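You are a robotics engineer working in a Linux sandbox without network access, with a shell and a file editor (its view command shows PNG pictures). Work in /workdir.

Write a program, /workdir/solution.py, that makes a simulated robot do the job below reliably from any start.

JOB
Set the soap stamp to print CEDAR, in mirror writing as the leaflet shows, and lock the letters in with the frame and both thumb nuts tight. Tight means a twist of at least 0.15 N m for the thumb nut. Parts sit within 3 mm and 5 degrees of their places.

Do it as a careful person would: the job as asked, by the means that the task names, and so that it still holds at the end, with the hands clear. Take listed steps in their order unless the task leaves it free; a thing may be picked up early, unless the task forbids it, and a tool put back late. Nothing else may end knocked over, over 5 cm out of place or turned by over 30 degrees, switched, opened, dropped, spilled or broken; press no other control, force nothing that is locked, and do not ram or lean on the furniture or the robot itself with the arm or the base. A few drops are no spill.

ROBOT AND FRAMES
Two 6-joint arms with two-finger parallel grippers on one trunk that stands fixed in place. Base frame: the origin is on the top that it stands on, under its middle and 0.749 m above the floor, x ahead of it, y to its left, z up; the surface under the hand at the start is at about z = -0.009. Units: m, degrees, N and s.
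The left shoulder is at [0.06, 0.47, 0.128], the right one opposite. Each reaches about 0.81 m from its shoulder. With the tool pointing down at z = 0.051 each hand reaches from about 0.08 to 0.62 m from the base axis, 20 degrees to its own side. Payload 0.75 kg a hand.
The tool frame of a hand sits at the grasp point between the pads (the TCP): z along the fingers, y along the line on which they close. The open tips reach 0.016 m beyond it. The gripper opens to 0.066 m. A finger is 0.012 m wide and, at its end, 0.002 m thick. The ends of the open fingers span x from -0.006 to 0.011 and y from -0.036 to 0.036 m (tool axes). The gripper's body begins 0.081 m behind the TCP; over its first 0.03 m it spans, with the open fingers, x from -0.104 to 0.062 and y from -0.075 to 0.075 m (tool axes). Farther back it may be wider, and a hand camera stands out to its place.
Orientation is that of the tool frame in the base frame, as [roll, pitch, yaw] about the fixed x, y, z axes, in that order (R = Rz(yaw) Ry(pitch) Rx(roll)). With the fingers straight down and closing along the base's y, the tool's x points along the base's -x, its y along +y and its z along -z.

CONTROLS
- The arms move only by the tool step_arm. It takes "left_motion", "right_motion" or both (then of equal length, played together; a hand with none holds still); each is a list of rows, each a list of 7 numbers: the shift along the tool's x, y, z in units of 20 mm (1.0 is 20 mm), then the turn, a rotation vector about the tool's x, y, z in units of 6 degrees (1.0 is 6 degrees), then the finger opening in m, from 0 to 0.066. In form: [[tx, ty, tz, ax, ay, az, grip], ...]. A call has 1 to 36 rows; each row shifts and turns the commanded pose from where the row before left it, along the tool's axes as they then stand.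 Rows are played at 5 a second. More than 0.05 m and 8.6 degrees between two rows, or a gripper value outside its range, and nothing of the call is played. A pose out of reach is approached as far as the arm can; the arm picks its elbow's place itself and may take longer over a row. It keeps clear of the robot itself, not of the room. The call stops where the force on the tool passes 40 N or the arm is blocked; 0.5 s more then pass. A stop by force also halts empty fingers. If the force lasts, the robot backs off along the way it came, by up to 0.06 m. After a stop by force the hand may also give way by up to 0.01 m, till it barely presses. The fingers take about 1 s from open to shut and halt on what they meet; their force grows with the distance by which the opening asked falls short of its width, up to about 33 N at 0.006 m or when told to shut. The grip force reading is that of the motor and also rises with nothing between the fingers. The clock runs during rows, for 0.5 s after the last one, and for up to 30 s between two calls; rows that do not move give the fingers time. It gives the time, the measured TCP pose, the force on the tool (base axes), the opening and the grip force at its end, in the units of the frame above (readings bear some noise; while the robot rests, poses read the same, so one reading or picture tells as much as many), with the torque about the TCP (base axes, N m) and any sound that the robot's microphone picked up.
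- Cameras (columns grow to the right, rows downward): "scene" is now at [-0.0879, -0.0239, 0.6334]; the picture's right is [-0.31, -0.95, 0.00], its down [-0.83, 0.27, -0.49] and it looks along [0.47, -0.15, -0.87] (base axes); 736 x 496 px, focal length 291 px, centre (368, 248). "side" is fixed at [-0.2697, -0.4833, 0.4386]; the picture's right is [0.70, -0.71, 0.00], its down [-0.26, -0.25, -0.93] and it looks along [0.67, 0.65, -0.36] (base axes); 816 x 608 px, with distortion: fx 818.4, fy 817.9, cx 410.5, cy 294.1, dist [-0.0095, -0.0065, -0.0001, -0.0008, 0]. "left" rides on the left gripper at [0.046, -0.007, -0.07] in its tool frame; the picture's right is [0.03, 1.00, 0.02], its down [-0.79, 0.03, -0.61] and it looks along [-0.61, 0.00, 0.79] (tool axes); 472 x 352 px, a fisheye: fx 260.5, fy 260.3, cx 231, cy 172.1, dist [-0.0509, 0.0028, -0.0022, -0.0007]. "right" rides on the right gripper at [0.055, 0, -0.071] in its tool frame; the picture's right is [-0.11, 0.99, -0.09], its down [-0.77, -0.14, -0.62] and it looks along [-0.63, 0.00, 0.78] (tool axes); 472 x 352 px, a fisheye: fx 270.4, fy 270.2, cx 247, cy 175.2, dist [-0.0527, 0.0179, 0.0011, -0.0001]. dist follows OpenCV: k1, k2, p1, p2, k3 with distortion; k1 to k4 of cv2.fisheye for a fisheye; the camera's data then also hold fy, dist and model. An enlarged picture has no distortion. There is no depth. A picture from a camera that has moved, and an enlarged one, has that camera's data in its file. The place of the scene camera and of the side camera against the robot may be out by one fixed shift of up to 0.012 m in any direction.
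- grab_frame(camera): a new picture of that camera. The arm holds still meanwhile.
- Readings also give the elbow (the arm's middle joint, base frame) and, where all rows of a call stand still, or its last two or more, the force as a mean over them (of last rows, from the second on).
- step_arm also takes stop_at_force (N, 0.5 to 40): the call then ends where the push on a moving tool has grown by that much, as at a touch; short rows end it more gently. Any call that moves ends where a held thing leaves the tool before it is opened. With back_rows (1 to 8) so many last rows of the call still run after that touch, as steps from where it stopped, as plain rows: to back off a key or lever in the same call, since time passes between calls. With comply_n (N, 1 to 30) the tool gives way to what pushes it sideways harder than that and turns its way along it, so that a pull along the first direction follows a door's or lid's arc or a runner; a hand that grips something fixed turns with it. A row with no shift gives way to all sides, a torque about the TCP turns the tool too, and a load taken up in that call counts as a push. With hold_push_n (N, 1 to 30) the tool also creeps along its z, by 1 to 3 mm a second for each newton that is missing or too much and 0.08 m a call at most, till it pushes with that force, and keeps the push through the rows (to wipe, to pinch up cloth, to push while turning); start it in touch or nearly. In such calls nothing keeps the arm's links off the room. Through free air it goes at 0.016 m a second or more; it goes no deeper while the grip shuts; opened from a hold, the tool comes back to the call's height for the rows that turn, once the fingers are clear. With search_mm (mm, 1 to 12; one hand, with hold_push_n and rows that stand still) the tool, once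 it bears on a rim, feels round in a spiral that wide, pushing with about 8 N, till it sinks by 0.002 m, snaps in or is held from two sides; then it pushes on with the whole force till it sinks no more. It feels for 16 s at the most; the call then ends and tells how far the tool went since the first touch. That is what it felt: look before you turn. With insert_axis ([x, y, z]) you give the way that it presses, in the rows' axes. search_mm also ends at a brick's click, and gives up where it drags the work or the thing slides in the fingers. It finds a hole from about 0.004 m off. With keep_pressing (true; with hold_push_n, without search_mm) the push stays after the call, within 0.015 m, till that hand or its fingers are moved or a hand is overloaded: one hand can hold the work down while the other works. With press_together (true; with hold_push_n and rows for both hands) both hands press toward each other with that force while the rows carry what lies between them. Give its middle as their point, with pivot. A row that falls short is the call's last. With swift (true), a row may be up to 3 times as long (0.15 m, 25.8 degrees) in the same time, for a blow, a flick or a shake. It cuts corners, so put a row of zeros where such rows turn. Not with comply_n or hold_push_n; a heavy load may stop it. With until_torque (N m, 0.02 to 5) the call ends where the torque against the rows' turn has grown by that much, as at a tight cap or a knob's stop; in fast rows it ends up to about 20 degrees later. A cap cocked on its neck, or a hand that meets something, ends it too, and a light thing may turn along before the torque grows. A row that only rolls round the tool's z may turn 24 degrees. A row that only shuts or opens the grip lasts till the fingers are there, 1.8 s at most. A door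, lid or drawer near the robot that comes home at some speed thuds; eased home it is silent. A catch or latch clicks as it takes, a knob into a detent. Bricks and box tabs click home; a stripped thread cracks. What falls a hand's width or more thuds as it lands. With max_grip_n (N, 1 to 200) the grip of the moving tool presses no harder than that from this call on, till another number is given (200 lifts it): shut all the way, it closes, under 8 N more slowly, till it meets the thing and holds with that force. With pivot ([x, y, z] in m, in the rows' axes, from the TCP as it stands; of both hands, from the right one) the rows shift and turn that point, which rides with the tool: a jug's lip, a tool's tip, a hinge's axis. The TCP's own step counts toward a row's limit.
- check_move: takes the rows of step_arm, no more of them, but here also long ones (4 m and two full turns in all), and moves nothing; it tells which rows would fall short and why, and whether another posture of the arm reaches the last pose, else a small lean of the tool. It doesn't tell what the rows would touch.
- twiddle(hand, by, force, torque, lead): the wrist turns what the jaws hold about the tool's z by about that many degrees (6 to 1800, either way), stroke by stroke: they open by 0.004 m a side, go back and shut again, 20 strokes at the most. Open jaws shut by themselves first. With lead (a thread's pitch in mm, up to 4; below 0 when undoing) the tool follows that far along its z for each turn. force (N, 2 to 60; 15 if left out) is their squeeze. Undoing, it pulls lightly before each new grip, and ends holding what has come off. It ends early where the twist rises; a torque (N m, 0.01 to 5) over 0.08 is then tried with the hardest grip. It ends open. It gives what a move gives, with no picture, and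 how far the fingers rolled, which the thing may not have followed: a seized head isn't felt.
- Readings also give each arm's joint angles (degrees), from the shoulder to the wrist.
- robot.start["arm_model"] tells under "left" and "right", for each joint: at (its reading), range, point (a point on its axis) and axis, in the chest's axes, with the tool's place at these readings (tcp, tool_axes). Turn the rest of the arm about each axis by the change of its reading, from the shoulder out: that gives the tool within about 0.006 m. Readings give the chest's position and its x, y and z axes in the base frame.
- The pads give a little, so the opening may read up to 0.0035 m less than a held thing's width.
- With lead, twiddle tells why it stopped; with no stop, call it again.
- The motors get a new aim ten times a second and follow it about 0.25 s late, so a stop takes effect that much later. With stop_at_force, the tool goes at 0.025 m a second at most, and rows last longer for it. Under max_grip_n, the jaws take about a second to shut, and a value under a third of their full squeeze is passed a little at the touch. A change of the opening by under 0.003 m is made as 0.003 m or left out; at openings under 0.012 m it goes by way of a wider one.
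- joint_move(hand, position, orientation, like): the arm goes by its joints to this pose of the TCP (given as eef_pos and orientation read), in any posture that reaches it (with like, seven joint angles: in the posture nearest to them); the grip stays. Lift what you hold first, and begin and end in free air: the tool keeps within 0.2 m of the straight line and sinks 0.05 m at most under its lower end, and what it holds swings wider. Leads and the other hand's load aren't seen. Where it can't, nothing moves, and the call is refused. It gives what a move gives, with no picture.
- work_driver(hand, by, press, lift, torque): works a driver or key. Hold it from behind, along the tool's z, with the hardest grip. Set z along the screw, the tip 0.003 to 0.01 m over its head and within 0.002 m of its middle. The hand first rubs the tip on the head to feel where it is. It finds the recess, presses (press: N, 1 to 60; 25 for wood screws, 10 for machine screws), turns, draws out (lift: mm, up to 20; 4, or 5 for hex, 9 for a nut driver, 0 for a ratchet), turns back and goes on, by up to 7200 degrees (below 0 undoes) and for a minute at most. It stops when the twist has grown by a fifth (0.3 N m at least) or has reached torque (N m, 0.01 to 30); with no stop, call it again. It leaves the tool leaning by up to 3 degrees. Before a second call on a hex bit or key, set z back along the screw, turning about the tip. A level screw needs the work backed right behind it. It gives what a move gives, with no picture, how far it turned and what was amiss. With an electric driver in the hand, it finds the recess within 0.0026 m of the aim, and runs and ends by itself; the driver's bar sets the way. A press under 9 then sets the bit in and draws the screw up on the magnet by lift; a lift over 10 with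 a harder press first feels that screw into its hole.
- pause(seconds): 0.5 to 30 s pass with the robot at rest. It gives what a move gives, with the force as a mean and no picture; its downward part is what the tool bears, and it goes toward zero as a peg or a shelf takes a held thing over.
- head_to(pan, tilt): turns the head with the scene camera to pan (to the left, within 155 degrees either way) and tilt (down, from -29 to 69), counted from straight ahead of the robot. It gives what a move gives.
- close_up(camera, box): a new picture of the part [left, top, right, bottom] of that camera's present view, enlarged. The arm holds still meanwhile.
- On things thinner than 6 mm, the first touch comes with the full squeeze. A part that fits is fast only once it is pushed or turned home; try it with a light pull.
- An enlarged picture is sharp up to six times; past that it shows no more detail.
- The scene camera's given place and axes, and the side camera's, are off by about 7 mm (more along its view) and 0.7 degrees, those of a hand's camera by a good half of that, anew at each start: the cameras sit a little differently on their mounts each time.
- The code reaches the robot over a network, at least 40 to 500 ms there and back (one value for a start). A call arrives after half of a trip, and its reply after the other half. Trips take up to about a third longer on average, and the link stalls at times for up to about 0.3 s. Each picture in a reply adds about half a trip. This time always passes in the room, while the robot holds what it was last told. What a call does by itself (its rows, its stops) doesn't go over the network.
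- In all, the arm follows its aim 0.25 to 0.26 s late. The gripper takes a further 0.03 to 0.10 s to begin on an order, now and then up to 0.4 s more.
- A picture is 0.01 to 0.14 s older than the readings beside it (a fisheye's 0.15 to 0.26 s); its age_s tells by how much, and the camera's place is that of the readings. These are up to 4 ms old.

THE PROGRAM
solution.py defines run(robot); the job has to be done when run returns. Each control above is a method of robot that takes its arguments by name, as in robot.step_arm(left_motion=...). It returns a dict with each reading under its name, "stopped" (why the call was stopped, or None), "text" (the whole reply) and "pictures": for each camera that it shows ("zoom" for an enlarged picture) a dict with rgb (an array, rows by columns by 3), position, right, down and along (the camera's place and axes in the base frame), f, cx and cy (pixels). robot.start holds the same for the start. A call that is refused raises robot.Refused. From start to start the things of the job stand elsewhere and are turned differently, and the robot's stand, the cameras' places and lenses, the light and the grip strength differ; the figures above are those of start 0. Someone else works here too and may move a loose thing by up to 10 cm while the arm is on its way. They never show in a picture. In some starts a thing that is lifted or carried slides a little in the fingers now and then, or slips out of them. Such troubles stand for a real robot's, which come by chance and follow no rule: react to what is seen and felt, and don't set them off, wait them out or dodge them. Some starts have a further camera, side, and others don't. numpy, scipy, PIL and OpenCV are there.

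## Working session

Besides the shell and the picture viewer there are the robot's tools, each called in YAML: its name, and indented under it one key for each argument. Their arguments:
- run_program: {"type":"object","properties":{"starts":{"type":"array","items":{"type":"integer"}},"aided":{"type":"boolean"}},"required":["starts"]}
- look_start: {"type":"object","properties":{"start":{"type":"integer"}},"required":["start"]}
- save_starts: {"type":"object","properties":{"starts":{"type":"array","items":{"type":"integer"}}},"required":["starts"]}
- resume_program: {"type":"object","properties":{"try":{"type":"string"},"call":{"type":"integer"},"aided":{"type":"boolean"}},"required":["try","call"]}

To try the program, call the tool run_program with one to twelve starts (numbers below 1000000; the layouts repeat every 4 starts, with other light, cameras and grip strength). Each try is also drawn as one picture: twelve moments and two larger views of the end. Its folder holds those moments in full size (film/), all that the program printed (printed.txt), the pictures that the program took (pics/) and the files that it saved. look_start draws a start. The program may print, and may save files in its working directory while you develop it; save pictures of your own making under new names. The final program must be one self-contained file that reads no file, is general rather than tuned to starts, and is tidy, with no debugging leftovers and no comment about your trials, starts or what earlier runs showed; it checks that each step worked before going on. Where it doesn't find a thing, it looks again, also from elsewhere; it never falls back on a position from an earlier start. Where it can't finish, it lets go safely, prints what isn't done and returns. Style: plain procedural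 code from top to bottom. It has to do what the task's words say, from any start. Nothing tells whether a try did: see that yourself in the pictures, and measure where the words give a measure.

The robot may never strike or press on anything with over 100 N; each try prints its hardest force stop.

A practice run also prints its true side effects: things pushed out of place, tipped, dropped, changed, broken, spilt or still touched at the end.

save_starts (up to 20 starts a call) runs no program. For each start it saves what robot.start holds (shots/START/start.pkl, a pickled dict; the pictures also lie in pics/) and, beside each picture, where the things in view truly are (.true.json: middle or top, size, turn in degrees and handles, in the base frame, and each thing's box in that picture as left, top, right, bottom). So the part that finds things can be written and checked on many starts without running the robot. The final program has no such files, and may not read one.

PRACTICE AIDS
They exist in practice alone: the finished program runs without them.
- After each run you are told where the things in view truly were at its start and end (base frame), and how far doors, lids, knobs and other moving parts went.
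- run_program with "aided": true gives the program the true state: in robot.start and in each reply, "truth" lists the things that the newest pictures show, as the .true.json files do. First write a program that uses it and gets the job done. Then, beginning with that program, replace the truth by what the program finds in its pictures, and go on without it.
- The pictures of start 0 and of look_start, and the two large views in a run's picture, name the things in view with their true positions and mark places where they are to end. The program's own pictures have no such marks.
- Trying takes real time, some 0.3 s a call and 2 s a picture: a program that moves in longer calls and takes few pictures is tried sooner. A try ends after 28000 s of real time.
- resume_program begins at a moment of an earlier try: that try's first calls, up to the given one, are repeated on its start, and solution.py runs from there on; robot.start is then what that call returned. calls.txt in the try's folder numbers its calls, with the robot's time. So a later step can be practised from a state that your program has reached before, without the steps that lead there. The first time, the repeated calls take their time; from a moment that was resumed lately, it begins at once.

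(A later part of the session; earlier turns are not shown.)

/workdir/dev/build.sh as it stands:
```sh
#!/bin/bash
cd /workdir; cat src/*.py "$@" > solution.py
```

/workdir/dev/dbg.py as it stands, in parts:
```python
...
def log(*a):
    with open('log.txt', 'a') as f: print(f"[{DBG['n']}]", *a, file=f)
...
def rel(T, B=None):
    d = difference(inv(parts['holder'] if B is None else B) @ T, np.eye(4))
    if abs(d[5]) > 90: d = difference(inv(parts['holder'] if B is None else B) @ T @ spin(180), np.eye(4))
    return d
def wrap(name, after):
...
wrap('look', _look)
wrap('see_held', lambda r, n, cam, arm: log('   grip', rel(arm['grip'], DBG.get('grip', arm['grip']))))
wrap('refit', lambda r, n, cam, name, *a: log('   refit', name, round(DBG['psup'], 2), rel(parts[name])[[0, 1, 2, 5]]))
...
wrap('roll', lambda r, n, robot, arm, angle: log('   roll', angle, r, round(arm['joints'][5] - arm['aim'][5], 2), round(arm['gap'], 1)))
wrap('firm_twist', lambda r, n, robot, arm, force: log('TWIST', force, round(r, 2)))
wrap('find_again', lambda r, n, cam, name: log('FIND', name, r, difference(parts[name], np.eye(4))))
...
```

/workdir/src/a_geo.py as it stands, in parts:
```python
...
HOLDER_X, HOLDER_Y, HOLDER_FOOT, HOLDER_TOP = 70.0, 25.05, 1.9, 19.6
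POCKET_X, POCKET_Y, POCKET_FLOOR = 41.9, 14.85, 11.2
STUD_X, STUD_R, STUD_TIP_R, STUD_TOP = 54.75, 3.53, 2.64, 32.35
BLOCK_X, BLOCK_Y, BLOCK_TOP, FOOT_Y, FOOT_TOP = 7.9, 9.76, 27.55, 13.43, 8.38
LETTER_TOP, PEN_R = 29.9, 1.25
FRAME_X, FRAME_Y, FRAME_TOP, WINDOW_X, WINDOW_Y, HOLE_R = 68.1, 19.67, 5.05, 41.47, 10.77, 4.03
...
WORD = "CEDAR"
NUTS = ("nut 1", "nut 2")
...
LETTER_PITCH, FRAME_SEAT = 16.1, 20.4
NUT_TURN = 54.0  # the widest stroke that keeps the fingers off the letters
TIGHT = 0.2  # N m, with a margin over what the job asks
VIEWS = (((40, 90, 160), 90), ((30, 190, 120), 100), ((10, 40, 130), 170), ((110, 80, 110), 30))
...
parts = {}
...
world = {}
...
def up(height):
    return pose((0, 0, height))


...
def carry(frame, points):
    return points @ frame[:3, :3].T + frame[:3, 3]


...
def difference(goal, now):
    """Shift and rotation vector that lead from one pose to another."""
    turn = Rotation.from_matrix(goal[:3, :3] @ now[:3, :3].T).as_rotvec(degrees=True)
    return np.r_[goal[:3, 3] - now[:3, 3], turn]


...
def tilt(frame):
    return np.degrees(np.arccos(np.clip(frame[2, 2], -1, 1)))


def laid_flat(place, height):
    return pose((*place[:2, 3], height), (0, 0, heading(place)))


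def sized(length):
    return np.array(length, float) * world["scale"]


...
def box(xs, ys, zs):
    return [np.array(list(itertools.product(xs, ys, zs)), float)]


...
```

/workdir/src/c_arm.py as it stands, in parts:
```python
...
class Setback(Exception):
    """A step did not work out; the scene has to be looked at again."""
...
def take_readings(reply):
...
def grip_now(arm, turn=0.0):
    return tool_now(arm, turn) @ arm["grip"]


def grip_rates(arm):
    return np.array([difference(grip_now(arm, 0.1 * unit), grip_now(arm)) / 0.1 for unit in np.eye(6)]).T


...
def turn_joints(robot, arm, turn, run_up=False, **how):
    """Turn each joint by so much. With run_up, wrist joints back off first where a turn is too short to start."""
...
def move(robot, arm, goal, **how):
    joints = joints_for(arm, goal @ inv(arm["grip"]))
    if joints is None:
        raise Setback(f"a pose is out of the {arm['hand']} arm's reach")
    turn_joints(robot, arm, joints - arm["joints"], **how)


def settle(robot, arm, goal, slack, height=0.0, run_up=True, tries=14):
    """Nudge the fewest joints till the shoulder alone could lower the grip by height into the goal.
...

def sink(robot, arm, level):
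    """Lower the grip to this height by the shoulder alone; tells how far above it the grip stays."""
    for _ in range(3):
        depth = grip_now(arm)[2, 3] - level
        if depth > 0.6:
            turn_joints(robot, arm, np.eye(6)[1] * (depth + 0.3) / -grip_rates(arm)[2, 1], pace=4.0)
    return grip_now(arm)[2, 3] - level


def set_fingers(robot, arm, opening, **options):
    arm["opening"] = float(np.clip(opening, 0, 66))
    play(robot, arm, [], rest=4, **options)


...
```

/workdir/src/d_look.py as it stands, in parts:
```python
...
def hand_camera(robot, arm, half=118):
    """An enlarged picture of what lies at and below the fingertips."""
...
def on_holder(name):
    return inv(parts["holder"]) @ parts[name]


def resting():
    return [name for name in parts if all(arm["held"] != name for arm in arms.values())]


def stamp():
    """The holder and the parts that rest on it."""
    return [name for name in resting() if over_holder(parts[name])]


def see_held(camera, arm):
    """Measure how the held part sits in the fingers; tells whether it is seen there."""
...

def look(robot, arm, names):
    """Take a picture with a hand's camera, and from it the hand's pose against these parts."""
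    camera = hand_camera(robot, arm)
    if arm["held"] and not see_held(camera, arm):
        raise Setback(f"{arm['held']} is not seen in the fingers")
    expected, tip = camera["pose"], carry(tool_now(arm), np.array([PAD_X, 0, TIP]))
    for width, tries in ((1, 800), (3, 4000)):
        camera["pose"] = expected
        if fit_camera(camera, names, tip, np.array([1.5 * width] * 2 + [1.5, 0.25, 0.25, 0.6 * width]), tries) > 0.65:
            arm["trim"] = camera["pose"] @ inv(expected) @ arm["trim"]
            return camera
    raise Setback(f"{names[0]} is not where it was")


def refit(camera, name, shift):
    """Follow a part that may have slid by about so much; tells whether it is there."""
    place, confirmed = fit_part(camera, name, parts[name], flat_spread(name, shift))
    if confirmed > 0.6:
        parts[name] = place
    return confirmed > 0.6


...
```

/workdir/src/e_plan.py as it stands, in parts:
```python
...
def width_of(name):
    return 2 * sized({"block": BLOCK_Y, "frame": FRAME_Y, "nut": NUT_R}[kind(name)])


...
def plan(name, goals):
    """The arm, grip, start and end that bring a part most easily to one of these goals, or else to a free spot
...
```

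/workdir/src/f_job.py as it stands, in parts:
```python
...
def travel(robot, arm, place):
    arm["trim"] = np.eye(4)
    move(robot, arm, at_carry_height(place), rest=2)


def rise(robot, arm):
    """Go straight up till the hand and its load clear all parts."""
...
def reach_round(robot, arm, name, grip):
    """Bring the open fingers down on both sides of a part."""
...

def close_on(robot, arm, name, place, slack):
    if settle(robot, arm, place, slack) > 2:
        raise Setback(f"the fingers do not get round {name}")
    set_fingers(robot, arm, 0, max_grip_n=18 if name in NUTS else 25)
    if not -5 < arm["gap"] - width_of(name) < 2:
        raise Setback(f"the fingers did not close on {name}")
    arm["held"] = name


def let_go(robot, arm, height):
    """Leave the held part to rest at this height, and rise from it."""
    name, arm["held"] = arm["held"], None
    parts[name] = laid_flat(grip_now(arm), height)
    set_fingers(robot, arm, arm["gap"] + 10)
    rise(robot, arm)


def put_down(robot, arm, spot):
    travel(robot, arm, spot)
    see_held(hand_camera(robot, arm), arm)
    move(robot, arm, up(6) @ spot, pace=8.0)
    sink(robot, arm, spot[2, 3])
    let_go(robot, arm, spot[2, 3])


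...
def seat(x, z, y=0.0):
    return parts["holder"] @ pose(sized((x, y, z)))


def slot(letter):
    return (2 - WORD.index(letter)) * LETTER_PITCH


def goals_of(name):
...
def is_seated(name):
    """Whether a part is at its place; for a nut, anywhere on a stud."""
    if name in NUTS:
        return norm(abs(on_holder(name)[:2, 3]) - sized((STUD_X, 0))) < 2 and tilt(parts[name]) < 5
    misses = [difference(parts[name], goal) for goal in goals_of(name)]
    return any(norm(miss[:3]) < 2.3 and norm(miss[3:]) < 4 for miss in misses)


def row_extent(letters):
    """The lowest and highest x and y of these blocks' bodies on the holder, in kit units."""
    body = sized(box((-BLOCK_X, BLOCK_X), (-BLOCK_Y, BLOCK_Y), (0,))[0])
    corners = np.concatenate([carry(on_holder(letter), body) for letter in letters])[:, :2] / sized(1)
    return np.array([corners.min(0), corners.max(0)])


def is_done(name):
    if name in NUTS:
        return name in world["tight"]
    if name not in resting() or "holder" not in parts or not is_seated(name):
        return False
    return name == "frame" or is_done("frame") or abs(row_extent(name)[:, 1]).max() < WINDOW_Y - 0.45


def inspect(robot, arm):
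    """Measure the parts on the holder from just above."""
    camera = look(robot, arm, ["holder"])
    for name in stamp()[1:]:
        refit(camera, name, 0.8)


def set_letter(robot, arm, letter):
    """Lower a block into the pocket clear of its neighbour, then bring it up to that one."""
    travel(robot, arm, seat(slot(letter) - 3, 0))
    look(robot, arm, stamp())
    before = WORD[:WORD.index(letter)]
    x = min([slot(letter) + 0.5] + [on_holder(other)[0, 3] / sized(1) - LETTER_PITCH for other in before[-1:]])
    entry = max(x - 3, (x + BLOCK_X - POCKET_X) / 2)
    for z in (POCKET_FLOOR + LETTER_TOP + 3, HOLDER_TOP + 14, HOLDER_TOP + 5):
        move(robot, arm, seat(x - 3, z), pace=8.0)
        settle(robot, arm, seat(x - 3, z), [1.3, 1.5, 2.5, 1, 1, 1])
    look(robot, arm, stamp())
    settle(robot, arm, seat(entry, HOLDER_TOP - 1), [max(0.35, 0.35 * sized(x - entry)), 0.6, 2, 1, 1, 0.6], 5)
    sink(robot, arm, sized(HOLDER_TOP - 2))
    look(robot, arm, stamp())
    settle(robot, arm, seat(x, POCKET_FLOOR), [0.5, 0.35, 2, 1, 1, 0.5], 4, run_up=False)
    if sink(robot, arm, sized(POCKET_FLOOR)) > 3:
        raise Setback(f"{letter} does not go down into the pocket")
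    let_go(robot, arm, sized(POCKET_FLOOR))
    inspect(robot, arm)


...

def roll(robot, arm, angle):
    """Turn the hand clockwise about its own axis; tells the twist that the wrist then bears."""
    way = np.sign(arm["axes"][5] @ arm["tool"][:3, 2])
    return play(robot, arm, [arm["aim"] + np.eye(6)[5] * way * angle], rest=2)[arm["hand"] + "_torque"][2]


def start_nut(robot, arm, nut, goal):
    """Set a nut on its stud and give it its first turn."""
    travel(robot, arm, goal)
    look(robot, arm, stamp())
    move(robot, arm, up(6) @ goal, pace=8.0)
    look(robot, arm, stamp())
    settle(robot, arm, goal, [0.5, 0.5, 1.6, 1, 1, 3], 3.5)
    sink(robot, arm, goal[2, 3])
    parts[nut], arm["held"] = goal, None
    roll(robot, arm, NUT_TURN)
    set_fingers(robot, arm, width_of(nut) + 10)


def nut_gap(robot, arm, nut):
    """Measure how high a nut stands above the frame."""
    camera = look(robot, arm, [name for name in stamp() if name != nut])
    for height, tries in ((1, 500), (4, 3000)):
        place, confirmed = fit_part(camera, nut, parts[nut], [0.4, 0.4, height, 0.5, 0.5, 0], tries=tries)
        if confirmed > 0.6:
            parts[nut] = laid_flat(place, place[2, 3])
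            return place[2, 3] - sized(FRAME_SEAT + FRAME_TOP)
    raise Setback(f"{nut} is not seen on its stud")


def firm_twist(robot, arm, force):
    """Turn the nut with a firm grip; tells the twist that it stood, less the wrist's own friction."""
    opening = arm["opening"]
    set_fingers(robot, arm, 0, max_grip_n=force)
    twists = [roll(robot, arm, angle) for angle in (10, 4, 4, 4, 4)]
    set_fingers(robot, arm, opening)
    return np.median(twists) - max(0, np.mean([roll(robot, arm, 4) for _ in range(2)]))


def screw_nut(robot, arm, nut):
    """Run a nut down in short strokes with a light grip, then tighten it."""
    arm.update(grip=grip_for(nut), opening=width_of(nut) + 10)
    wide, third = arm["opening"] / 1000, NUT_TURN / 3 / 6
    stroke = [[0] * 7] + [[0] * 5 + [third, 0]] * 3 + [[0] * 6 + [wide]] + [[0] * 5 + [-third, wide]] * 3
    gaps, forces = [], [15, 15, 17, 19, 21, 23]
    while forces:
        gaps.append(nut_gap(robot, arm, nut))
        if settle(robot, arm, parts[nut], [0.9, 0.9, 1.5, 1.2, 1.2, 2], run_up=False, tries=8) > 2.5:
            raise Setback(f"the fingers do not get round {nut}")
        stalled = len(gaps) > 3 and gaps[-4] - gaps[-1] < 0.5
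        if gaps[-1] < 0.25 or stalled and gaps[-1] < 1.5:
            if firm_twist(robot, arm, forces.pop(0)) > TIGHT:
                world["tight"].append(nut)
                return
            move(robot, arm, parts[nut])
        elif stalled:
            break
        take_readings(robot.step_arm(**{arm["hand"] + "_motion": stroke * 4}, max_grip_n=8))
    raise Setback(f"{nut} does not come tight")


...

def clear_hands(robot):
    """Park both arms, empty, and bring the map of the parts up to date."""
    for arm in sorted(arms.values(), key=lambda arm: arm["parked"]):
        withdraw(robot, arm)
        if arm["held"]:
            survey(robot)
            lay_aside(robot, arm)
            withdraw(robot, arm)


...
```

View /workdir/m.png

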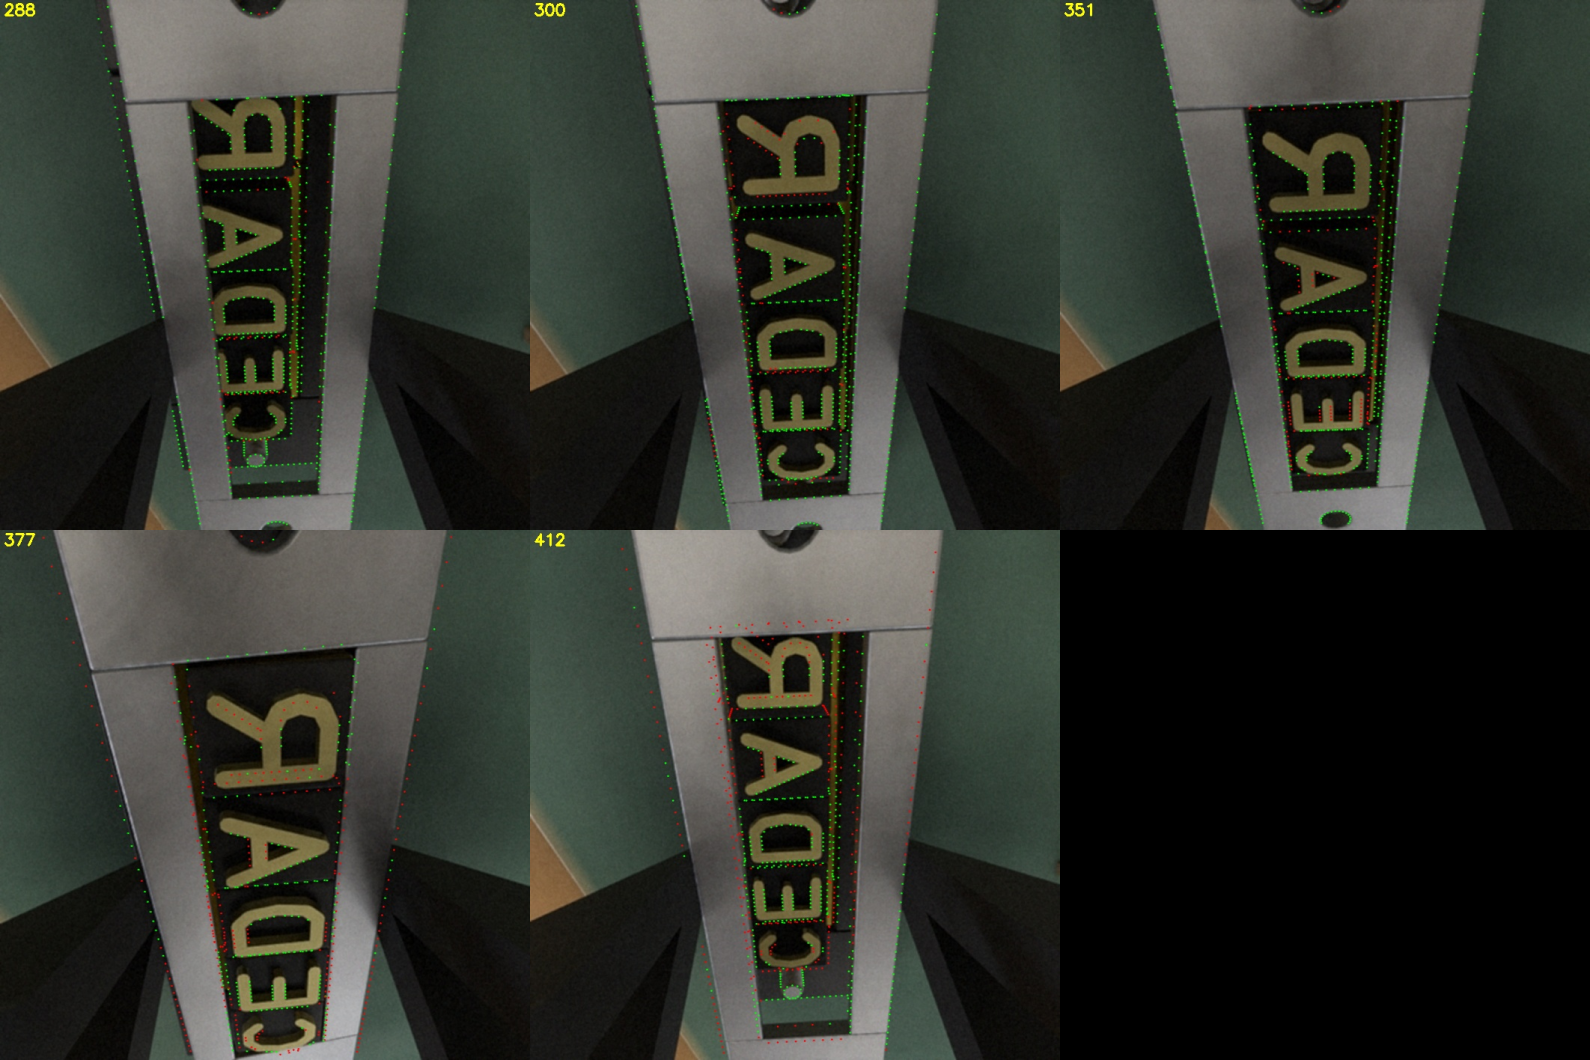

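```bash
cd /workdir; for s in 4 6 7; do echo == $s; awk '/PLAN frame/{f=1} /DONE frame/{exit} f' runs/018_start$s/log.txt | grep -E "settle|sink|look" | sed 's/trim.*held/held/' | cut -c1-130; done; for s in 4 5 6 7; do echo == $s; awk '/PLAN frame/{exit} /settle/{se=$3" "$5} /sink/{sk=$0} /PLAN/{n=$3} $2=="refit" && $3==n {r=$0} /DONE/{sub(/.*sink/,"",sk); sub(/.*refit/,"",r); print n, "settle", se, "sink" sk, "->" r, $4}' runs/018_start$s/log.txt | tr -s ' '; done
```

```text
== 4
[245] settle 1 calls 0.85 [ 0.71 -0.12  0.82  0.16 -0.14 -0.26]
[251] look holder 0.89 held 0.95 [ 2.63  0.   60.31  0.73 -1.04  0.21]
[253] look holder 0.89 held 0.95 [-1.34 -1.12 56.16  0.08  0.21  0.01]
[255] settle 2 calls 0.92 [-0.51 -0.01  3.18 -0.08  0.2  -0.19]
[258] sink 3 2.35 [ 0.27 -0.99 44.72 -0.39  0.13 -0.24] [-6.3, 10.4, 5.6]
[259] look holder 0.84 held 0.94 [ 0.46 -1.37 45.    0.08  0.13 -0.33]
[265] settle 6 calls 0.67 [-0.08 -0.26  4.91 -0.14  0.52  0.18]
[267] sink 2 0.5 [ 0.47 -0.12 42.87 -0.26 -0.18  0.2 ] [0.4, -2.4, 4.3]
[268] look holder 0.84 held 0.96 [ 0.41 -0.11 42.92 -0.74  0.1   0.15]
[274] settle 6 calls 0.41 [-0.45 -0.63  3.61 -0.14  0.3   0.16]
[277] sink 3 -0.98 [-0.09 -0.37 32.25 -0.43  0.06  0.16] [-5.0, 12.1, -1.1]
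[278] look holder 0.78 held 0.97 [-0.34 -0.61 32.64  0.91  0.27  0.49]
[279] settle 1 calls 0.44 [-0.37  0.15 -0.53 -0.14  0.19  0.34]
[280] look holder 0.8 held 0.98 [ 0.2  -0.38 26.83  0.14 -0.21  0.15]
[285] look holder 0.96 trim [-0.72  0.33 -0.12 -0.57 -0.07 -0.14]
== 6
[298] settle 1 calls 0.61 [ 0.36  0.57  0.3   0.3  -0.32 -0.18]
[304] look holder 0.9 held 0.97 [ 1.52 -1.3  59.53  0.76 -1.14  0.14]
[306] look holder 0.86 held 0.99 [-1.69  0.74 53.02 -0.64  0.09  0.23]
[313] settle 7 calls 0.71 [-0.95  0.12  4.59  0.27  0.04 -0.07]
[315] sink 2 0.1 [ 0.29 -0.09 43.44 -0.43  0.75 -0.07] [-2.6, 7.4, 2.1]
[316] look holder 0.8 held 0.96 [ 0.27 -0.04 43.73  0.53  2.69 -0.15]
[324] settle 8 calls 0.79 [-0.92 -0.48  3.83 -0.09  0.24  0.07]
[325] sink 1 0.44 [-0.19  0.36 43.77 -0.07  0.43 -0.01] [-0.5, 1.9, 2.7]
[326] look holder 0.74 held 1.0 [-0.92  0.38 44.63 -0.2   0.97  0.04]
[327] settle 1 calls 0.55 [-0.75 -0.46  3.83 -0.12  0.32  0.  ]
[328] sink 1 -0.45 [-1.68  0.05 33.55 -0.04  0.74  0.04] [-3.4, 6.7, 0.4]
[329] look holder 0.73 held 0.99 [-1.67 -0.19 34.21 -0.39  1.68  0.3 ]
[330] settle 1 calls 0.9 [ 0.71 -0.13  0.75  0.08 -0.47  0.34]
[331] look holder 0.71 held 0.99 [ 0.67  0.35 27.62 -1.11  0.59  0.27]
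[336] look holder 0.96 trim [ 0.59 -0.14 -0.44  0.31  0.19  0.03]
== 7
[252] settle 4 calls 0.91 [-0.99  0.93 -0.4   0.41  0.47  0.  ]
[258] look holder 0.87 held 0.93 [-2.01  1.79 60.8  -1.4  -0.35 -0.36]
[260] look holder 0.86 held 0.93 [-1.26  0.11 55.48 -0.94 -0.41  0.25]
[263] settle 3 calls 0.77 [-1.01  0.48  4.99  0.13  0.71  0.02]
[264] sink 1 0.58 [-0.26 -0.01 43.54  0.    0.07  0.08] [-3.0, -4.2, 1.5]
[265] look holder 0.82 held 0.93 [-0.27  0.18 43.06  1.79 -0.33  0.17]
[267] settle 2 calls 0.99 [-0.33 -0.31  2.02 -0.13 -0.11 -0.05]
[269] sink 2 0.28 [ 0.33 -0.34 33.97 -0.19 -0.56 -0.1 ] [-8.0, -13.2, -1.4]
[270] look holder 0.89 held 0.92 [ 0.12 -0.34 34.01  1.58 -0.1  -0.02]
[271] settle 1 calls 0.67 [ 0.22 -0.32  1.    0.46 -0.16  0.07]
[272] look holder 0.86 held 0.93 [ 0.11 -0.47 28.3   0.2  -0.07 -0.01]
[276] look holder 0.98 trim [ 0.77  0.47 -1.04 -0.31  0.24 -0.09]
== 4
C settle 3 0.73 sink 1 0.15 [37.6 0.56 13.12 0.66 0.03 0.05] [-1.3, -4.3, 1.9] -> C 0.94 [37.54 0.16 12.97 0.4 ] True
E settle 3 0.53 sink 1 -0.84 [19.25 0.51 12.13 0.16 0.2 0.01] [-4.7, 9.8, 0.9] -> E 0.95 [18.93 0.32 12.97 -0.24] True
D settle 2 0.9 sink 3 -0.86 [-0.04 -0.34 12.11 0.34 -0.27 0.29] [-6.2, -15.4, -1.6] -> D 0.96 [ 0.68 -0.49 12.97 0.14] True
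A settle 12 0.83 sink 3 0.44 [-17.77 0.08 13.42 0.15 -0.03 -0.07] [1.7, 5.3, 5.3] -> A 0.94 [-17.94 0.18 12.97 -0.68] True
R settle 2 0.8 sink 1 -0.09 [-36.67 -0.24 12.88 -0.28 -0.09 -0.08] [-4.0, 8.6, 3.0] -> R 0.94 [-36.75 -0.48 12.97 -0.13] True
== 5
C settle 2 0.98 sink 2 -0.01 [33.58 0.31 11.38 0.28 -0.26 0.22] [-1.1, 1.4, 3.1] -> C 0.86 [32.94 0.33 11.39 -0.31] True
E settle 2 0.5 sink 1 -0.35 [15.66 -0.33 11.03 -0.11 0.14 0.02] [-3.6, 8.0, 0.3] -> E 0.97 [15.4 -0.25 11.39 -0.06] True
D settle 12 0.55 sink 1 -0.88 [-2.03 0.1 10.5 -0.16 0.51 0.18] [-2.6, 5.7, 1.5] -> D 0.93 [-2.45 -0.07 11.39 -0.45] False
D settle 1 0.84 sink 2 0.21 [ 0.14 0.52 11.59 0.06 -0.43 0.29] [-2.9, 4.4, 2.1] -> D 0.95 [-0.49 0.3 11.39 -0.44] True
A settle 3 0.71 sink 1 0.27 [-16.27 -0.19 11.66 -0.05 0.3 -0.08] [-3.1, 5.1, 1.6] -> A 0.83 [-16.56 -0.26 11.39 -0.35] True
R settle 10 0.99 sink 1 -0.34 [-33.05 0.32 11.05 0.28 -0.16 0.05] [-4.4, 5.0, 2.9] -> R 0.93 [-33.82 0.29 11.39 -0.11] True
== 6
C settle 10 0.29 sink 3 1.11 [36.51 0.37 14.36 0.63 0.3 0.14] [-0.6, -2.3, 3.5] -> C 0.98 [36.75 0.33 13.25 -0.01] True
E settle 2 0.76 sink 1 -0.38 [17.02 0.05 12.87 -0.15 0.42 0.1 ] [-4.5, 9.0, 0.3] -> E 0.91 [16.2 0.28 13.25 0.31] False
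C settle 11 1.09 sink 1 -0.38 [17.02 0.05 12.87 -0.15 0.42 0.1 ] [-4.5, 9.0, 0.3] -> C 0.81 [38.29 0.36 13.25 0.57] True
E settle 1 0.69 sink 2 0.33 [20.04 0.05 13.58 -0.14 0.11 -0.18] [-0.4, 1.0, 2.6] -> E 0.89 [19.69 0.43 13.25 0.47] True
D settle 3 0.94 sink 1 -0.56 [ 0.34 -0.23 12.69 0.03 -0.04 0.05] [-3.1, 8.5, 1.9] -> D 0.95 [ 0.23 0.06 13.25 0.25] True
A settle 1 0.53 sink 1 -0.07 [-19.59 -0.04 13.17 -0.32 -0.31 -0. ] [-5.3, 9.0, 1.8] -> A 0.93 [-19.79 0.27 13.25 0.08] True
R settle 1 0.53 sink 1 -0.51 [-38.6 0.13 12.74 -0.19 0.09 -0.26] [-1.2, 3.3, 3.8] -> R 0.96 [-38.98 0.1 13.25 -0.16] True
== 7
C settle 3 0.87 sink 2 0.59 [38.9 0.44 13.73 -0.09 0.06 0.19] [-2.4, 5.0, 1.5] -> C 0.95 [38.62 0.21 13.14 0.04] True
E settle 3 0.88 sink 1 0.11 [18.57 0.14 13.25 -0.11 -0.01 0.11] [-4.1, -7.6, 0.6] -> E 0.98 [19.29 0.18 13.14 0.15] True
D settle 3 0.5 sink 3 0.41 [ 0.22 -0.3 13.55 0.34 -0.38 -0.12] [-6.5, -12.1, 0.6] -> D 0.95 [ 0.14 -0.32 13.14 0.27] True
A settle 6 1.0 sink 3 1.31 [-19.6 0.22 14.45 0.43 0.16 0.2 ] [-1.6, -2.5, 2.9] -> A 0.9 [-20.05 0.39 13.14 0.02] True
R settle 4 0.73 sink 3 -0.05 [-38.65 0.25 13.09 0.3 -0.33 -0.1 ] [-2.5, 4.1, 3.4] -> R 0.97 [-39.22 0.14 13.14 -0.37] True
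```

```bash
cd /workdir; for s in 5 7; do echo == $s; awk '/PLAN nut/{f=1} f' runs/018_start$s/log.txt | awk '/settle/{se=$0} /fingers 0/{printf "F%s g%s | ", $6, $5} $2=="roll" && $3!=54.0 {printf "%s/%s/%s ", $4,$5,$6} /TWIST/{sub(/.*\[/,"[",se); print "=>", $3, $4, se}' | tr -s ' '; done
```

```text
== 5
F16.0 g23.2 | F12.6 g23.2 | 0.17/0.99/22.8 0.27/1.49/22.8 0.22/1.09/23.2 0.19/1.09/23.2 0.14/1.18/23.2 -0.04/-0.0/34.2 -0.04/-0.1/34.2 => 15 0.19 [-0.66 0.46 0.33 0.19 -0. 0.4 ]
F15.5 g27.0 | 0.14/0.86/22.8 0.25/1.36/22.8 0.24/1.37/22.8 0.15/1.06/23.2 0.1/0.27/22.8 0.07/0.06/35.0 0.03/0.26/35.0 => 15 0.1 [ 0.22 0.69 -0.31 0.3 0.31 0.07]
F15.4 g26.6 | 0.16/0.92/22.4 0.25/1.62/22.8 0.23/1.51/22.8 0.27/1.62/23.2 0.23/1.72/23.2 0.1/0.43/34.2 0.06/0.32/34.2 => 17 0.15 [ 0.42 0.16 -0.17 0.19 -0.46 -0.14]
F18.8 g26.2 | 0.05/0.51/22.8 0.12/0.82/22.8 0.23/1.51/22.8 0.22/1.62/23.2 0.15/1.01/23.2 0.0/0.12/34.2 -0.03/0.41/34.2 => 19 0.15 [ 0.35 0.01 -0.25 0.18 0.26 0.57]
F17.5 g25.8 | 0.15/0.82/22.8 0.24/1.42/22.4 0.29/1.82/22.8 0.28/1.71/22.8 0.32/1.92/23.2 0.08/0.62/33.8 0.08/0.21/33.8 => 21 0.2 [-0.44 -0.66 -0.82 -0.72 -0.1 -0.13]
F20.3 g25.8 | 0.09/0.51/22.4 0.26/1.4/22.4 0.31/1.7/22.4 0.33/2.3/22.8 0.27/1.8/22.8 0.02/0.4/33.8 0.01/0.51/33.8 => 23 0.26 [-0.93 0.12 0.52 -0.16 0.3 0.55]
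F16.4 g22.8 | F12.1 g22.8 | 0.16/1.63/23.2 0.28/1.72/23.2 0.16/0.63/22.8 0.19/0.92/22.4 0.24/1.43/22.4 -0.05/0.12/34.2 -0.01/0.43/34.2 => 15 0.19 [ 0.8 0.3 -0.06 0.21 0. -0.19]
F12.5 g22.8 | 0.16/0.83/23.2 0.19/1.03/23.2 0.13/0.82/23.2 0.01/0.22/23.2 0.11/0.63/22.8 -0.01/0.33/35.0 -0.03/0.13/35.0 => 15 0.13 [-0.3 -0.76 1.43 -0.43 0.21 0.43]
F15.9 g22.4 | 0.18/1.55/22.8 0.22/1.45/23.2 0.17/1.24/22.8 0.2/0.84/22.4 0.12/1.05/22.4 0.08/0.44/34.6 0.0/0.25/34.6 => 17 0.14 [-0.15 0.71 -1.24 0.32 -0.39 -1.36]
F19.4 g22.4 | 0.24/1.64/22.4 0.25/1.14/22.8 0.1/0.73/22.4 0.01/0.64/22.0 0.07/0.64/22.0 -0.06/-0.06/33.8 0.09/0.43/33.8 => 19 0.08 [ 0.39 -0.12 -0.84 -0.21 0.05 -0.3 ]
F19.3 g22.4 | 0.1/1.44/22.4 0.06/0.54/22.0 0.08/0.54/21.7 0.12/1.03/21.7 0.29/1.74/21.7 -0.04/0.24/34.6 0.08/0.75/34.6 => 21 0.08 [ 0.87 0.29 -1.25 0.22 -0.45 -0.65]
F21.1 g22.4 | 0.29/1.58/22.4 0.28/1.38/22.8 0.26/1.27/23.2 0.14/1.08/22.4 0.15/1.09/22.4 -0.08/-0.12/34.2 0.07/-0.01/34.2 => 23 0.26 [ 0.57 0.19 -0.79 -0.15 -0.11 0.64]
== 7
F16.1 g26.5 | F12.7 g26.2 | 0.24/1.66/26.5 0.2/1.37/26.5 0.18/1.27/26.9 0.11/1.06/26.5 0.14/0.96/26.5 0.0/0.36/38.4 0.02/0.26/38.4 => 15 0.17 [ 0.22 0.02 -0.27 0.09 0.17 -0.36]
F13.1 g25.8 | 0.18/1.78/26.2 0.22/1.48/26.5 0.3/1.78/26.5 0.15/0.88/26.2 0.14/1.08/25.8 0.08/0.67/37.7 -0.04/0.37/37.7 => 15 0.16 [ 0.93 0.62 -0.98 0.24 0.08 -0.01]
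F16.1 g26.2 | 0.24/2.02/26.2 0.3/1.73/26.5 0.24/1.93/26.5 0.21/1.73/26.5 0.13/1.52/26.5 -0.02/0.23/38.4 -0.05/0.43/38.4 => 17 0.24 [-0.26 0.5 -1.26 0.03 -0.15 -0.12]
F15.3 g26.2 | F12.1 g26.9 | 0.07/-0.57/25.8 0.21/-1.28/25.8 0.32/-1.78/25.8 0.26/-1.48/26.2 0.28/-1.88/26.5 0.1/-0.28/38.4 -0.01/-0.09/38.4 => 15 0.22 [-0.39 0.37 -0.61 0.21 0.05 0.02]
```

```bash
cd /workdir; python3 - <<'EOF'
def sub(path, old, new):
    s = open(path).read(); assert s.count(old) == 1, (path, old, s.count(old)); open(path, 'w').write(s.replace(old, new))
def between(path, a, b, new):
    s = open(path).read(); i = s.index(a); j = s.index(b, i); open(path, 'w').write(s[:i] + new + s[j:])
f = 'src/f_job.py'
between('src/c_arm.py', 'def sink(', 'def set_fingers', '''def heave(robot, arm, height):
    """Raise or lower the grip by the shoulder alone, which leaves the other joints at rest."""
    turn_joints(robot, arm, np.eye(6)[1] * height / grip_rates(arm)[2, 1], pace=4.0)


def sink(robot, arm, level):
    """Lower the grip gently to this height; tells how far above it the grip stays."""
    droop = arm["droop"]
    for _ in range(3):
        if grip_now(arm)[2, 3] > level + 0.6:
            heave(robot, arm, level - 0.3 - grip_now(arm)[2, 3])
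    arm["droop"] = droop
    return grip_now(arm)[2, 3] - level


''')
between(f, 'def is_done(', 'def inspect', '''def is_done(name):
    """Whether a part needs no more work; till the frame is on, a letter also has to be in line with its window."""
    if name in NUTS or name not in resting() or not is_seated(name):
        return name in world["tight"]
    return name == "frame" or is_done("frame") or (abs(row_extent(name)) < (WINDOW_X - 0.2, WINDOW_Y - 0.4)).all()


''')
between(f, 'def set_letter(', 'def roll(', '''def next_to_neighbour(letter):
    """The x on the holder at which a block touches the one before it, in kit units."""
    before = WORD[:WORD.index(letter)]
    return on_holder(before[-1])[0, 3] / sized(1) - 2 * BLOCK_X if before else slot(letter)


def enter_pocket(robot, arm, letter):
    """Lower a block into the mouth of the pocket, clear of its neighbour."""
    travel(robot, arm, seat(slot(letter) - 3, 0))
    look(robot, arm, stamp())
    x = next_to_neighbour(letter)
    entry = max(x - 3, (x + BLOCK_X - POCKET_X) / 2)
    for z in (POCKET_FLOOR + LETTER_TOP + 3, HOLDER_TOP + 14, HOLDER_TOP + 5):
        move(robot, arm, seat(x - 3, z), pace=8.0)
        settle(robot, arm, seat(x - 3, z), [1.3, 1.5, 2.5, 1, 1, 1])
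    for _ in range(4):
        look(robot, arm, stamp())
        settle(robot, arm, seat(entry, HOLDER_TOP - 1), [max(0.4, 0.35 * sized(x - entry)), 0.6, 2, 1, 1, 0.6], 5)
        if sink(robot, arm, sized(HOLDER_TOP - 3)) < 2.3:
            return
        heave(robot, arm, 5)
    raise Setback(f"{letter} does not enter the pocket")


def set_letter(robot, arm, letter):
    """Bring a block that hangs in the pocket up to its neighbour, and leave it on the pocket's floor."""
    x = np.clip(next_to_neighbour(letter), slot(letter), slot(letter) + 0.8)
    look(robot, arm, stamp())
    settle(robot, arm, seat(x, POCKET_FLOOR), [0.5, 0.35, 2, 1, 1, 0.5], 4, run_up=False)
    if sink(robot, arm, sized(POCKET_FLOOR)) > 3:
        raise Setback(f"{letter} does not go down in the pocket")
    let_go(robot, arm, sized(POCKET_FLOOR))
    inspect(robot, arm)


def lower_frame(robot, arm, goal, slack, run_up):
    """Aim the frame from just above a pose and lower it past it; where it catches, lift it and tell so."""
    settle(robot, arm, goal, slack, 3.5, run_up, tries=10)
    sink(robot, arm, goal[2, 3] - 3.5)
    see_held(hand_camera(robot, arm), arm)
    window = carry(grip_now(arm), sized(box((-WINDOW_X, WINDOW_X), (-WINDOW_Y, WINDOW_Y), (0,))[0]))
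    if window[:, 2].max() < goal[2, 3] - 1.2:
        return True
    heave(robot, arm, goal[2, 3] + 4 - grip_now(arm)[2, 3])
    return False


def set_frame(robot, arm, goal):
    """Lower the frame's window over the row of letters, then its holes over the studs."""
    turned, tops = inv(seat(0, FRAME_SEAT)) @ goal, POCKET_FLOOR + BLOCK_TOP
    travel(robot, arm, goal)
    look(robot, arm, stamp())
    move(robot, arm, seat(0, tops + 6) @ turned, pace=8.0)
    for attempt in range(5):
        camera = look(robot, arm, stamp(), 0.45)
        for letter in WORD * (attempt > 0):
            refit(camera, letter, 0.5)
        low, high = row_extent(WORD)
        (x, y), room = (low + high) / 2, sized((WINDOW_X, WINDOW_Y) - (high - low) / 2)
        if lower_frame(robot, arm, seat(x, tops, y) @ turned, [*np.clip(0.4 * room, 0.3, 0.6), 1.5, 2, 0.8, 0.3], True):
            break
    else:
        raise Setback("the frame catches on the letters")
    if not any(lower_frame(robot, arm, seat(0, STUD_TOP - 1.5) @ turned, [0.6, 0.6, 2, 2, 0.8, 0.4], False)
               for _ in range(4)):
        raise Setback("the frame catches on the studs")
    settle(robot, arm, up(3.5) @ goal, [1, 1, 1.5, 2.5, 1.2, 1], run_up=False, tries=4)
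    let_go(robot, arm, goal[2, 3])
    inspect(robot, arm)


''')
between(f, 'def start_nut(', 'def nut_gap', '''def start_nut(robot, arm, nut, goal):
    """Set a nut on its stud and give it its first turn; let go only once it is seen to run true."""
    def runs_true():
        look(robot, arm, stamp())
        miss = difference(grip_now(arm), goal)
        return norm(miss[:2]) < 0.55 and miss[2] < 3 and tilt(grip_now(arm)) < 3

    travel(robot, arm, goal)
    look(robot, arm, stamp())
    for _ in range(6):
        move(robot, arm, up(6) @ goal, pace=8.0)
        look(robot, arm, stamp())
        settle(robot, arm, goal, [0.5, 0.5, 1.6, 1, 1, 3], 4)
        sink(robot, arm, goal[2, 3] - 0.5)
        if runs_true():
            roll(robot, arm, NUT_TURN)
            if runs_true():
                parts[nut], arm["held"] = goal, None
                set_fingers(robot, arm, width_of(nut) + 10)
                return
        heave(robot, arm, 5)
    raise Setback(f"{nut} does not take the thread")


''')
between(f, 'def firm_twist(', 'def screw_nut', '''def tighten(robot, arm, force):
    """Turn the nut on with a firm grip; tells whether it stood the twist that counts as tight."""
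    opening = arm["opening"]
    set_fingers(robot, arm, 0, max_grip_n=force)
    twists = [roll(robot, arm, angle) for angle in (6, 3, 3)]
    while len(twists) < 9 and np.mean(twists[-3:]) < TIGHT:
        twists.append(roll(robot, arm, 3))
    set_fingers(robot, arm, opening)
    return np.mean(twists[-3:]) >= TIGHT


''')
between(f, '    gaps, forces = [], ', 'def clear_hands', '''    gaps, force, proofs = [], 18, 0
    while len(gaps) < 6 or gaps[-1] < max(2, gaps[-6] - 0.7) and force < 32:
        gaps.append(nut_gap(robot, arm, nut))
        if settle(robot, arm, parts[nut], [0.9, 0.9, 1.5, 1.2, 1.2, 2], run_up=False, tries=8) > 2.5:
            raise Setback(f"the fingers do not get round {nut}")
        if proofs or len(gaps) > 2 and gaps[-3] - 0.5 < gaps[-1] < 2:
            force += 1
            if tighten(robot, arm, min(force, 25)):
                proofs += 1
                if proofs == 2:
                    world["tight"].append(nut)
                    return
                continue
            move(robot, arm, parts[nut])
        take_readings(robot.step_arm(**{arm["hand"] + "_motion": stroke * 4}, max_grip_n=8))
    raise Setback(f"{nut} does not come tight")


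def do_step(robot, name):
    """Work on one part: bring it nearer or to its place, or finish it there."""
    seated, goals = is_seated(name), goals_of(name)
    if seated and name in NUTS:
        arm, grip, _, parts[name] = plan(name, [laid_flat(goal, parts[name][2, 3]) for goal in goals])
        reach_round(robot, arm, name, grip)
        return screw_nut(robot, arm, name)
    arm, grip, parts[name], end = plan(name, goals)
    final = any(end is goal for goal in goals)
    if final and name == "frame":
        arm.update(grip=grip, opening=60)
        travel(robot, arm, end)
        inspect(robot, arm)
        if not all(map(is_done, WORD)):
            return
    reach_round(robot, arm, name, grip)
    close_on(robot, arm, name)
    if seated:
        heave(robot, arm, 3)
        return set_letter(robot, arm, name)
    rise(robot, arm)
    if not final:
        put_down(robot, arm, end)
    elif name in WORD:
        enter_pocket(robot, arm, name)
        set_letter(robot, arm, name)
    elif name == "frame":
        set_frame(robot, arm, end)
    else:
        start_nut(robot, arm, name, end)
        screw_nut(robot, arm, name)


''')
sub(f, '''def close_on(robot, arm, name, place, slack):
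    if settle(robot, arm, place, slack) > 2:''', '''def close_on(robot, arm, name):
    if settle(robot, arm, parts[name], [0.6 if name in NUTS else 1.0, 1.0, 1.4, 0.8, 0.8, 1.0]) > 2:''')
sub('src/a_geo.py', 'TIGHT = 0.2  # N m, with a margin over what the job asks', "TIGHT = 0.25  # N m as read at the wrist: what the job asks, the joint's friction and a margin")
sub('src/d_look.py', 'def look(robot, arm, names):', 'def look(robot, arm, names, least=0.6):')
sub('src/d_look.py', '0.6 * width]), tries) > 0.65:', '0.6 * width]), tries) > least:')
sub('dev/dbg.py', "wrap('firm_twist', lambda r, n, robot, arm, force: log('TWIST', force, round(r, 2)))", "wrap('tighten', lambda r, n, robot, arm, force: log('TWIST', force, r))\nwrap('lower_frame', lambda r, n, robot, arm, goal, *a: log('LOWER', r, rel(grip_now(arm), goal), row_extent(WORD).ravel()))")
sub('dev/dbg.py', "log('   grip', rel(", "log('   grip', r, rel(")
EOF
dev/build.sh dev/dbg.py; python3 -c "import solution"
```

```text
(no output)
```

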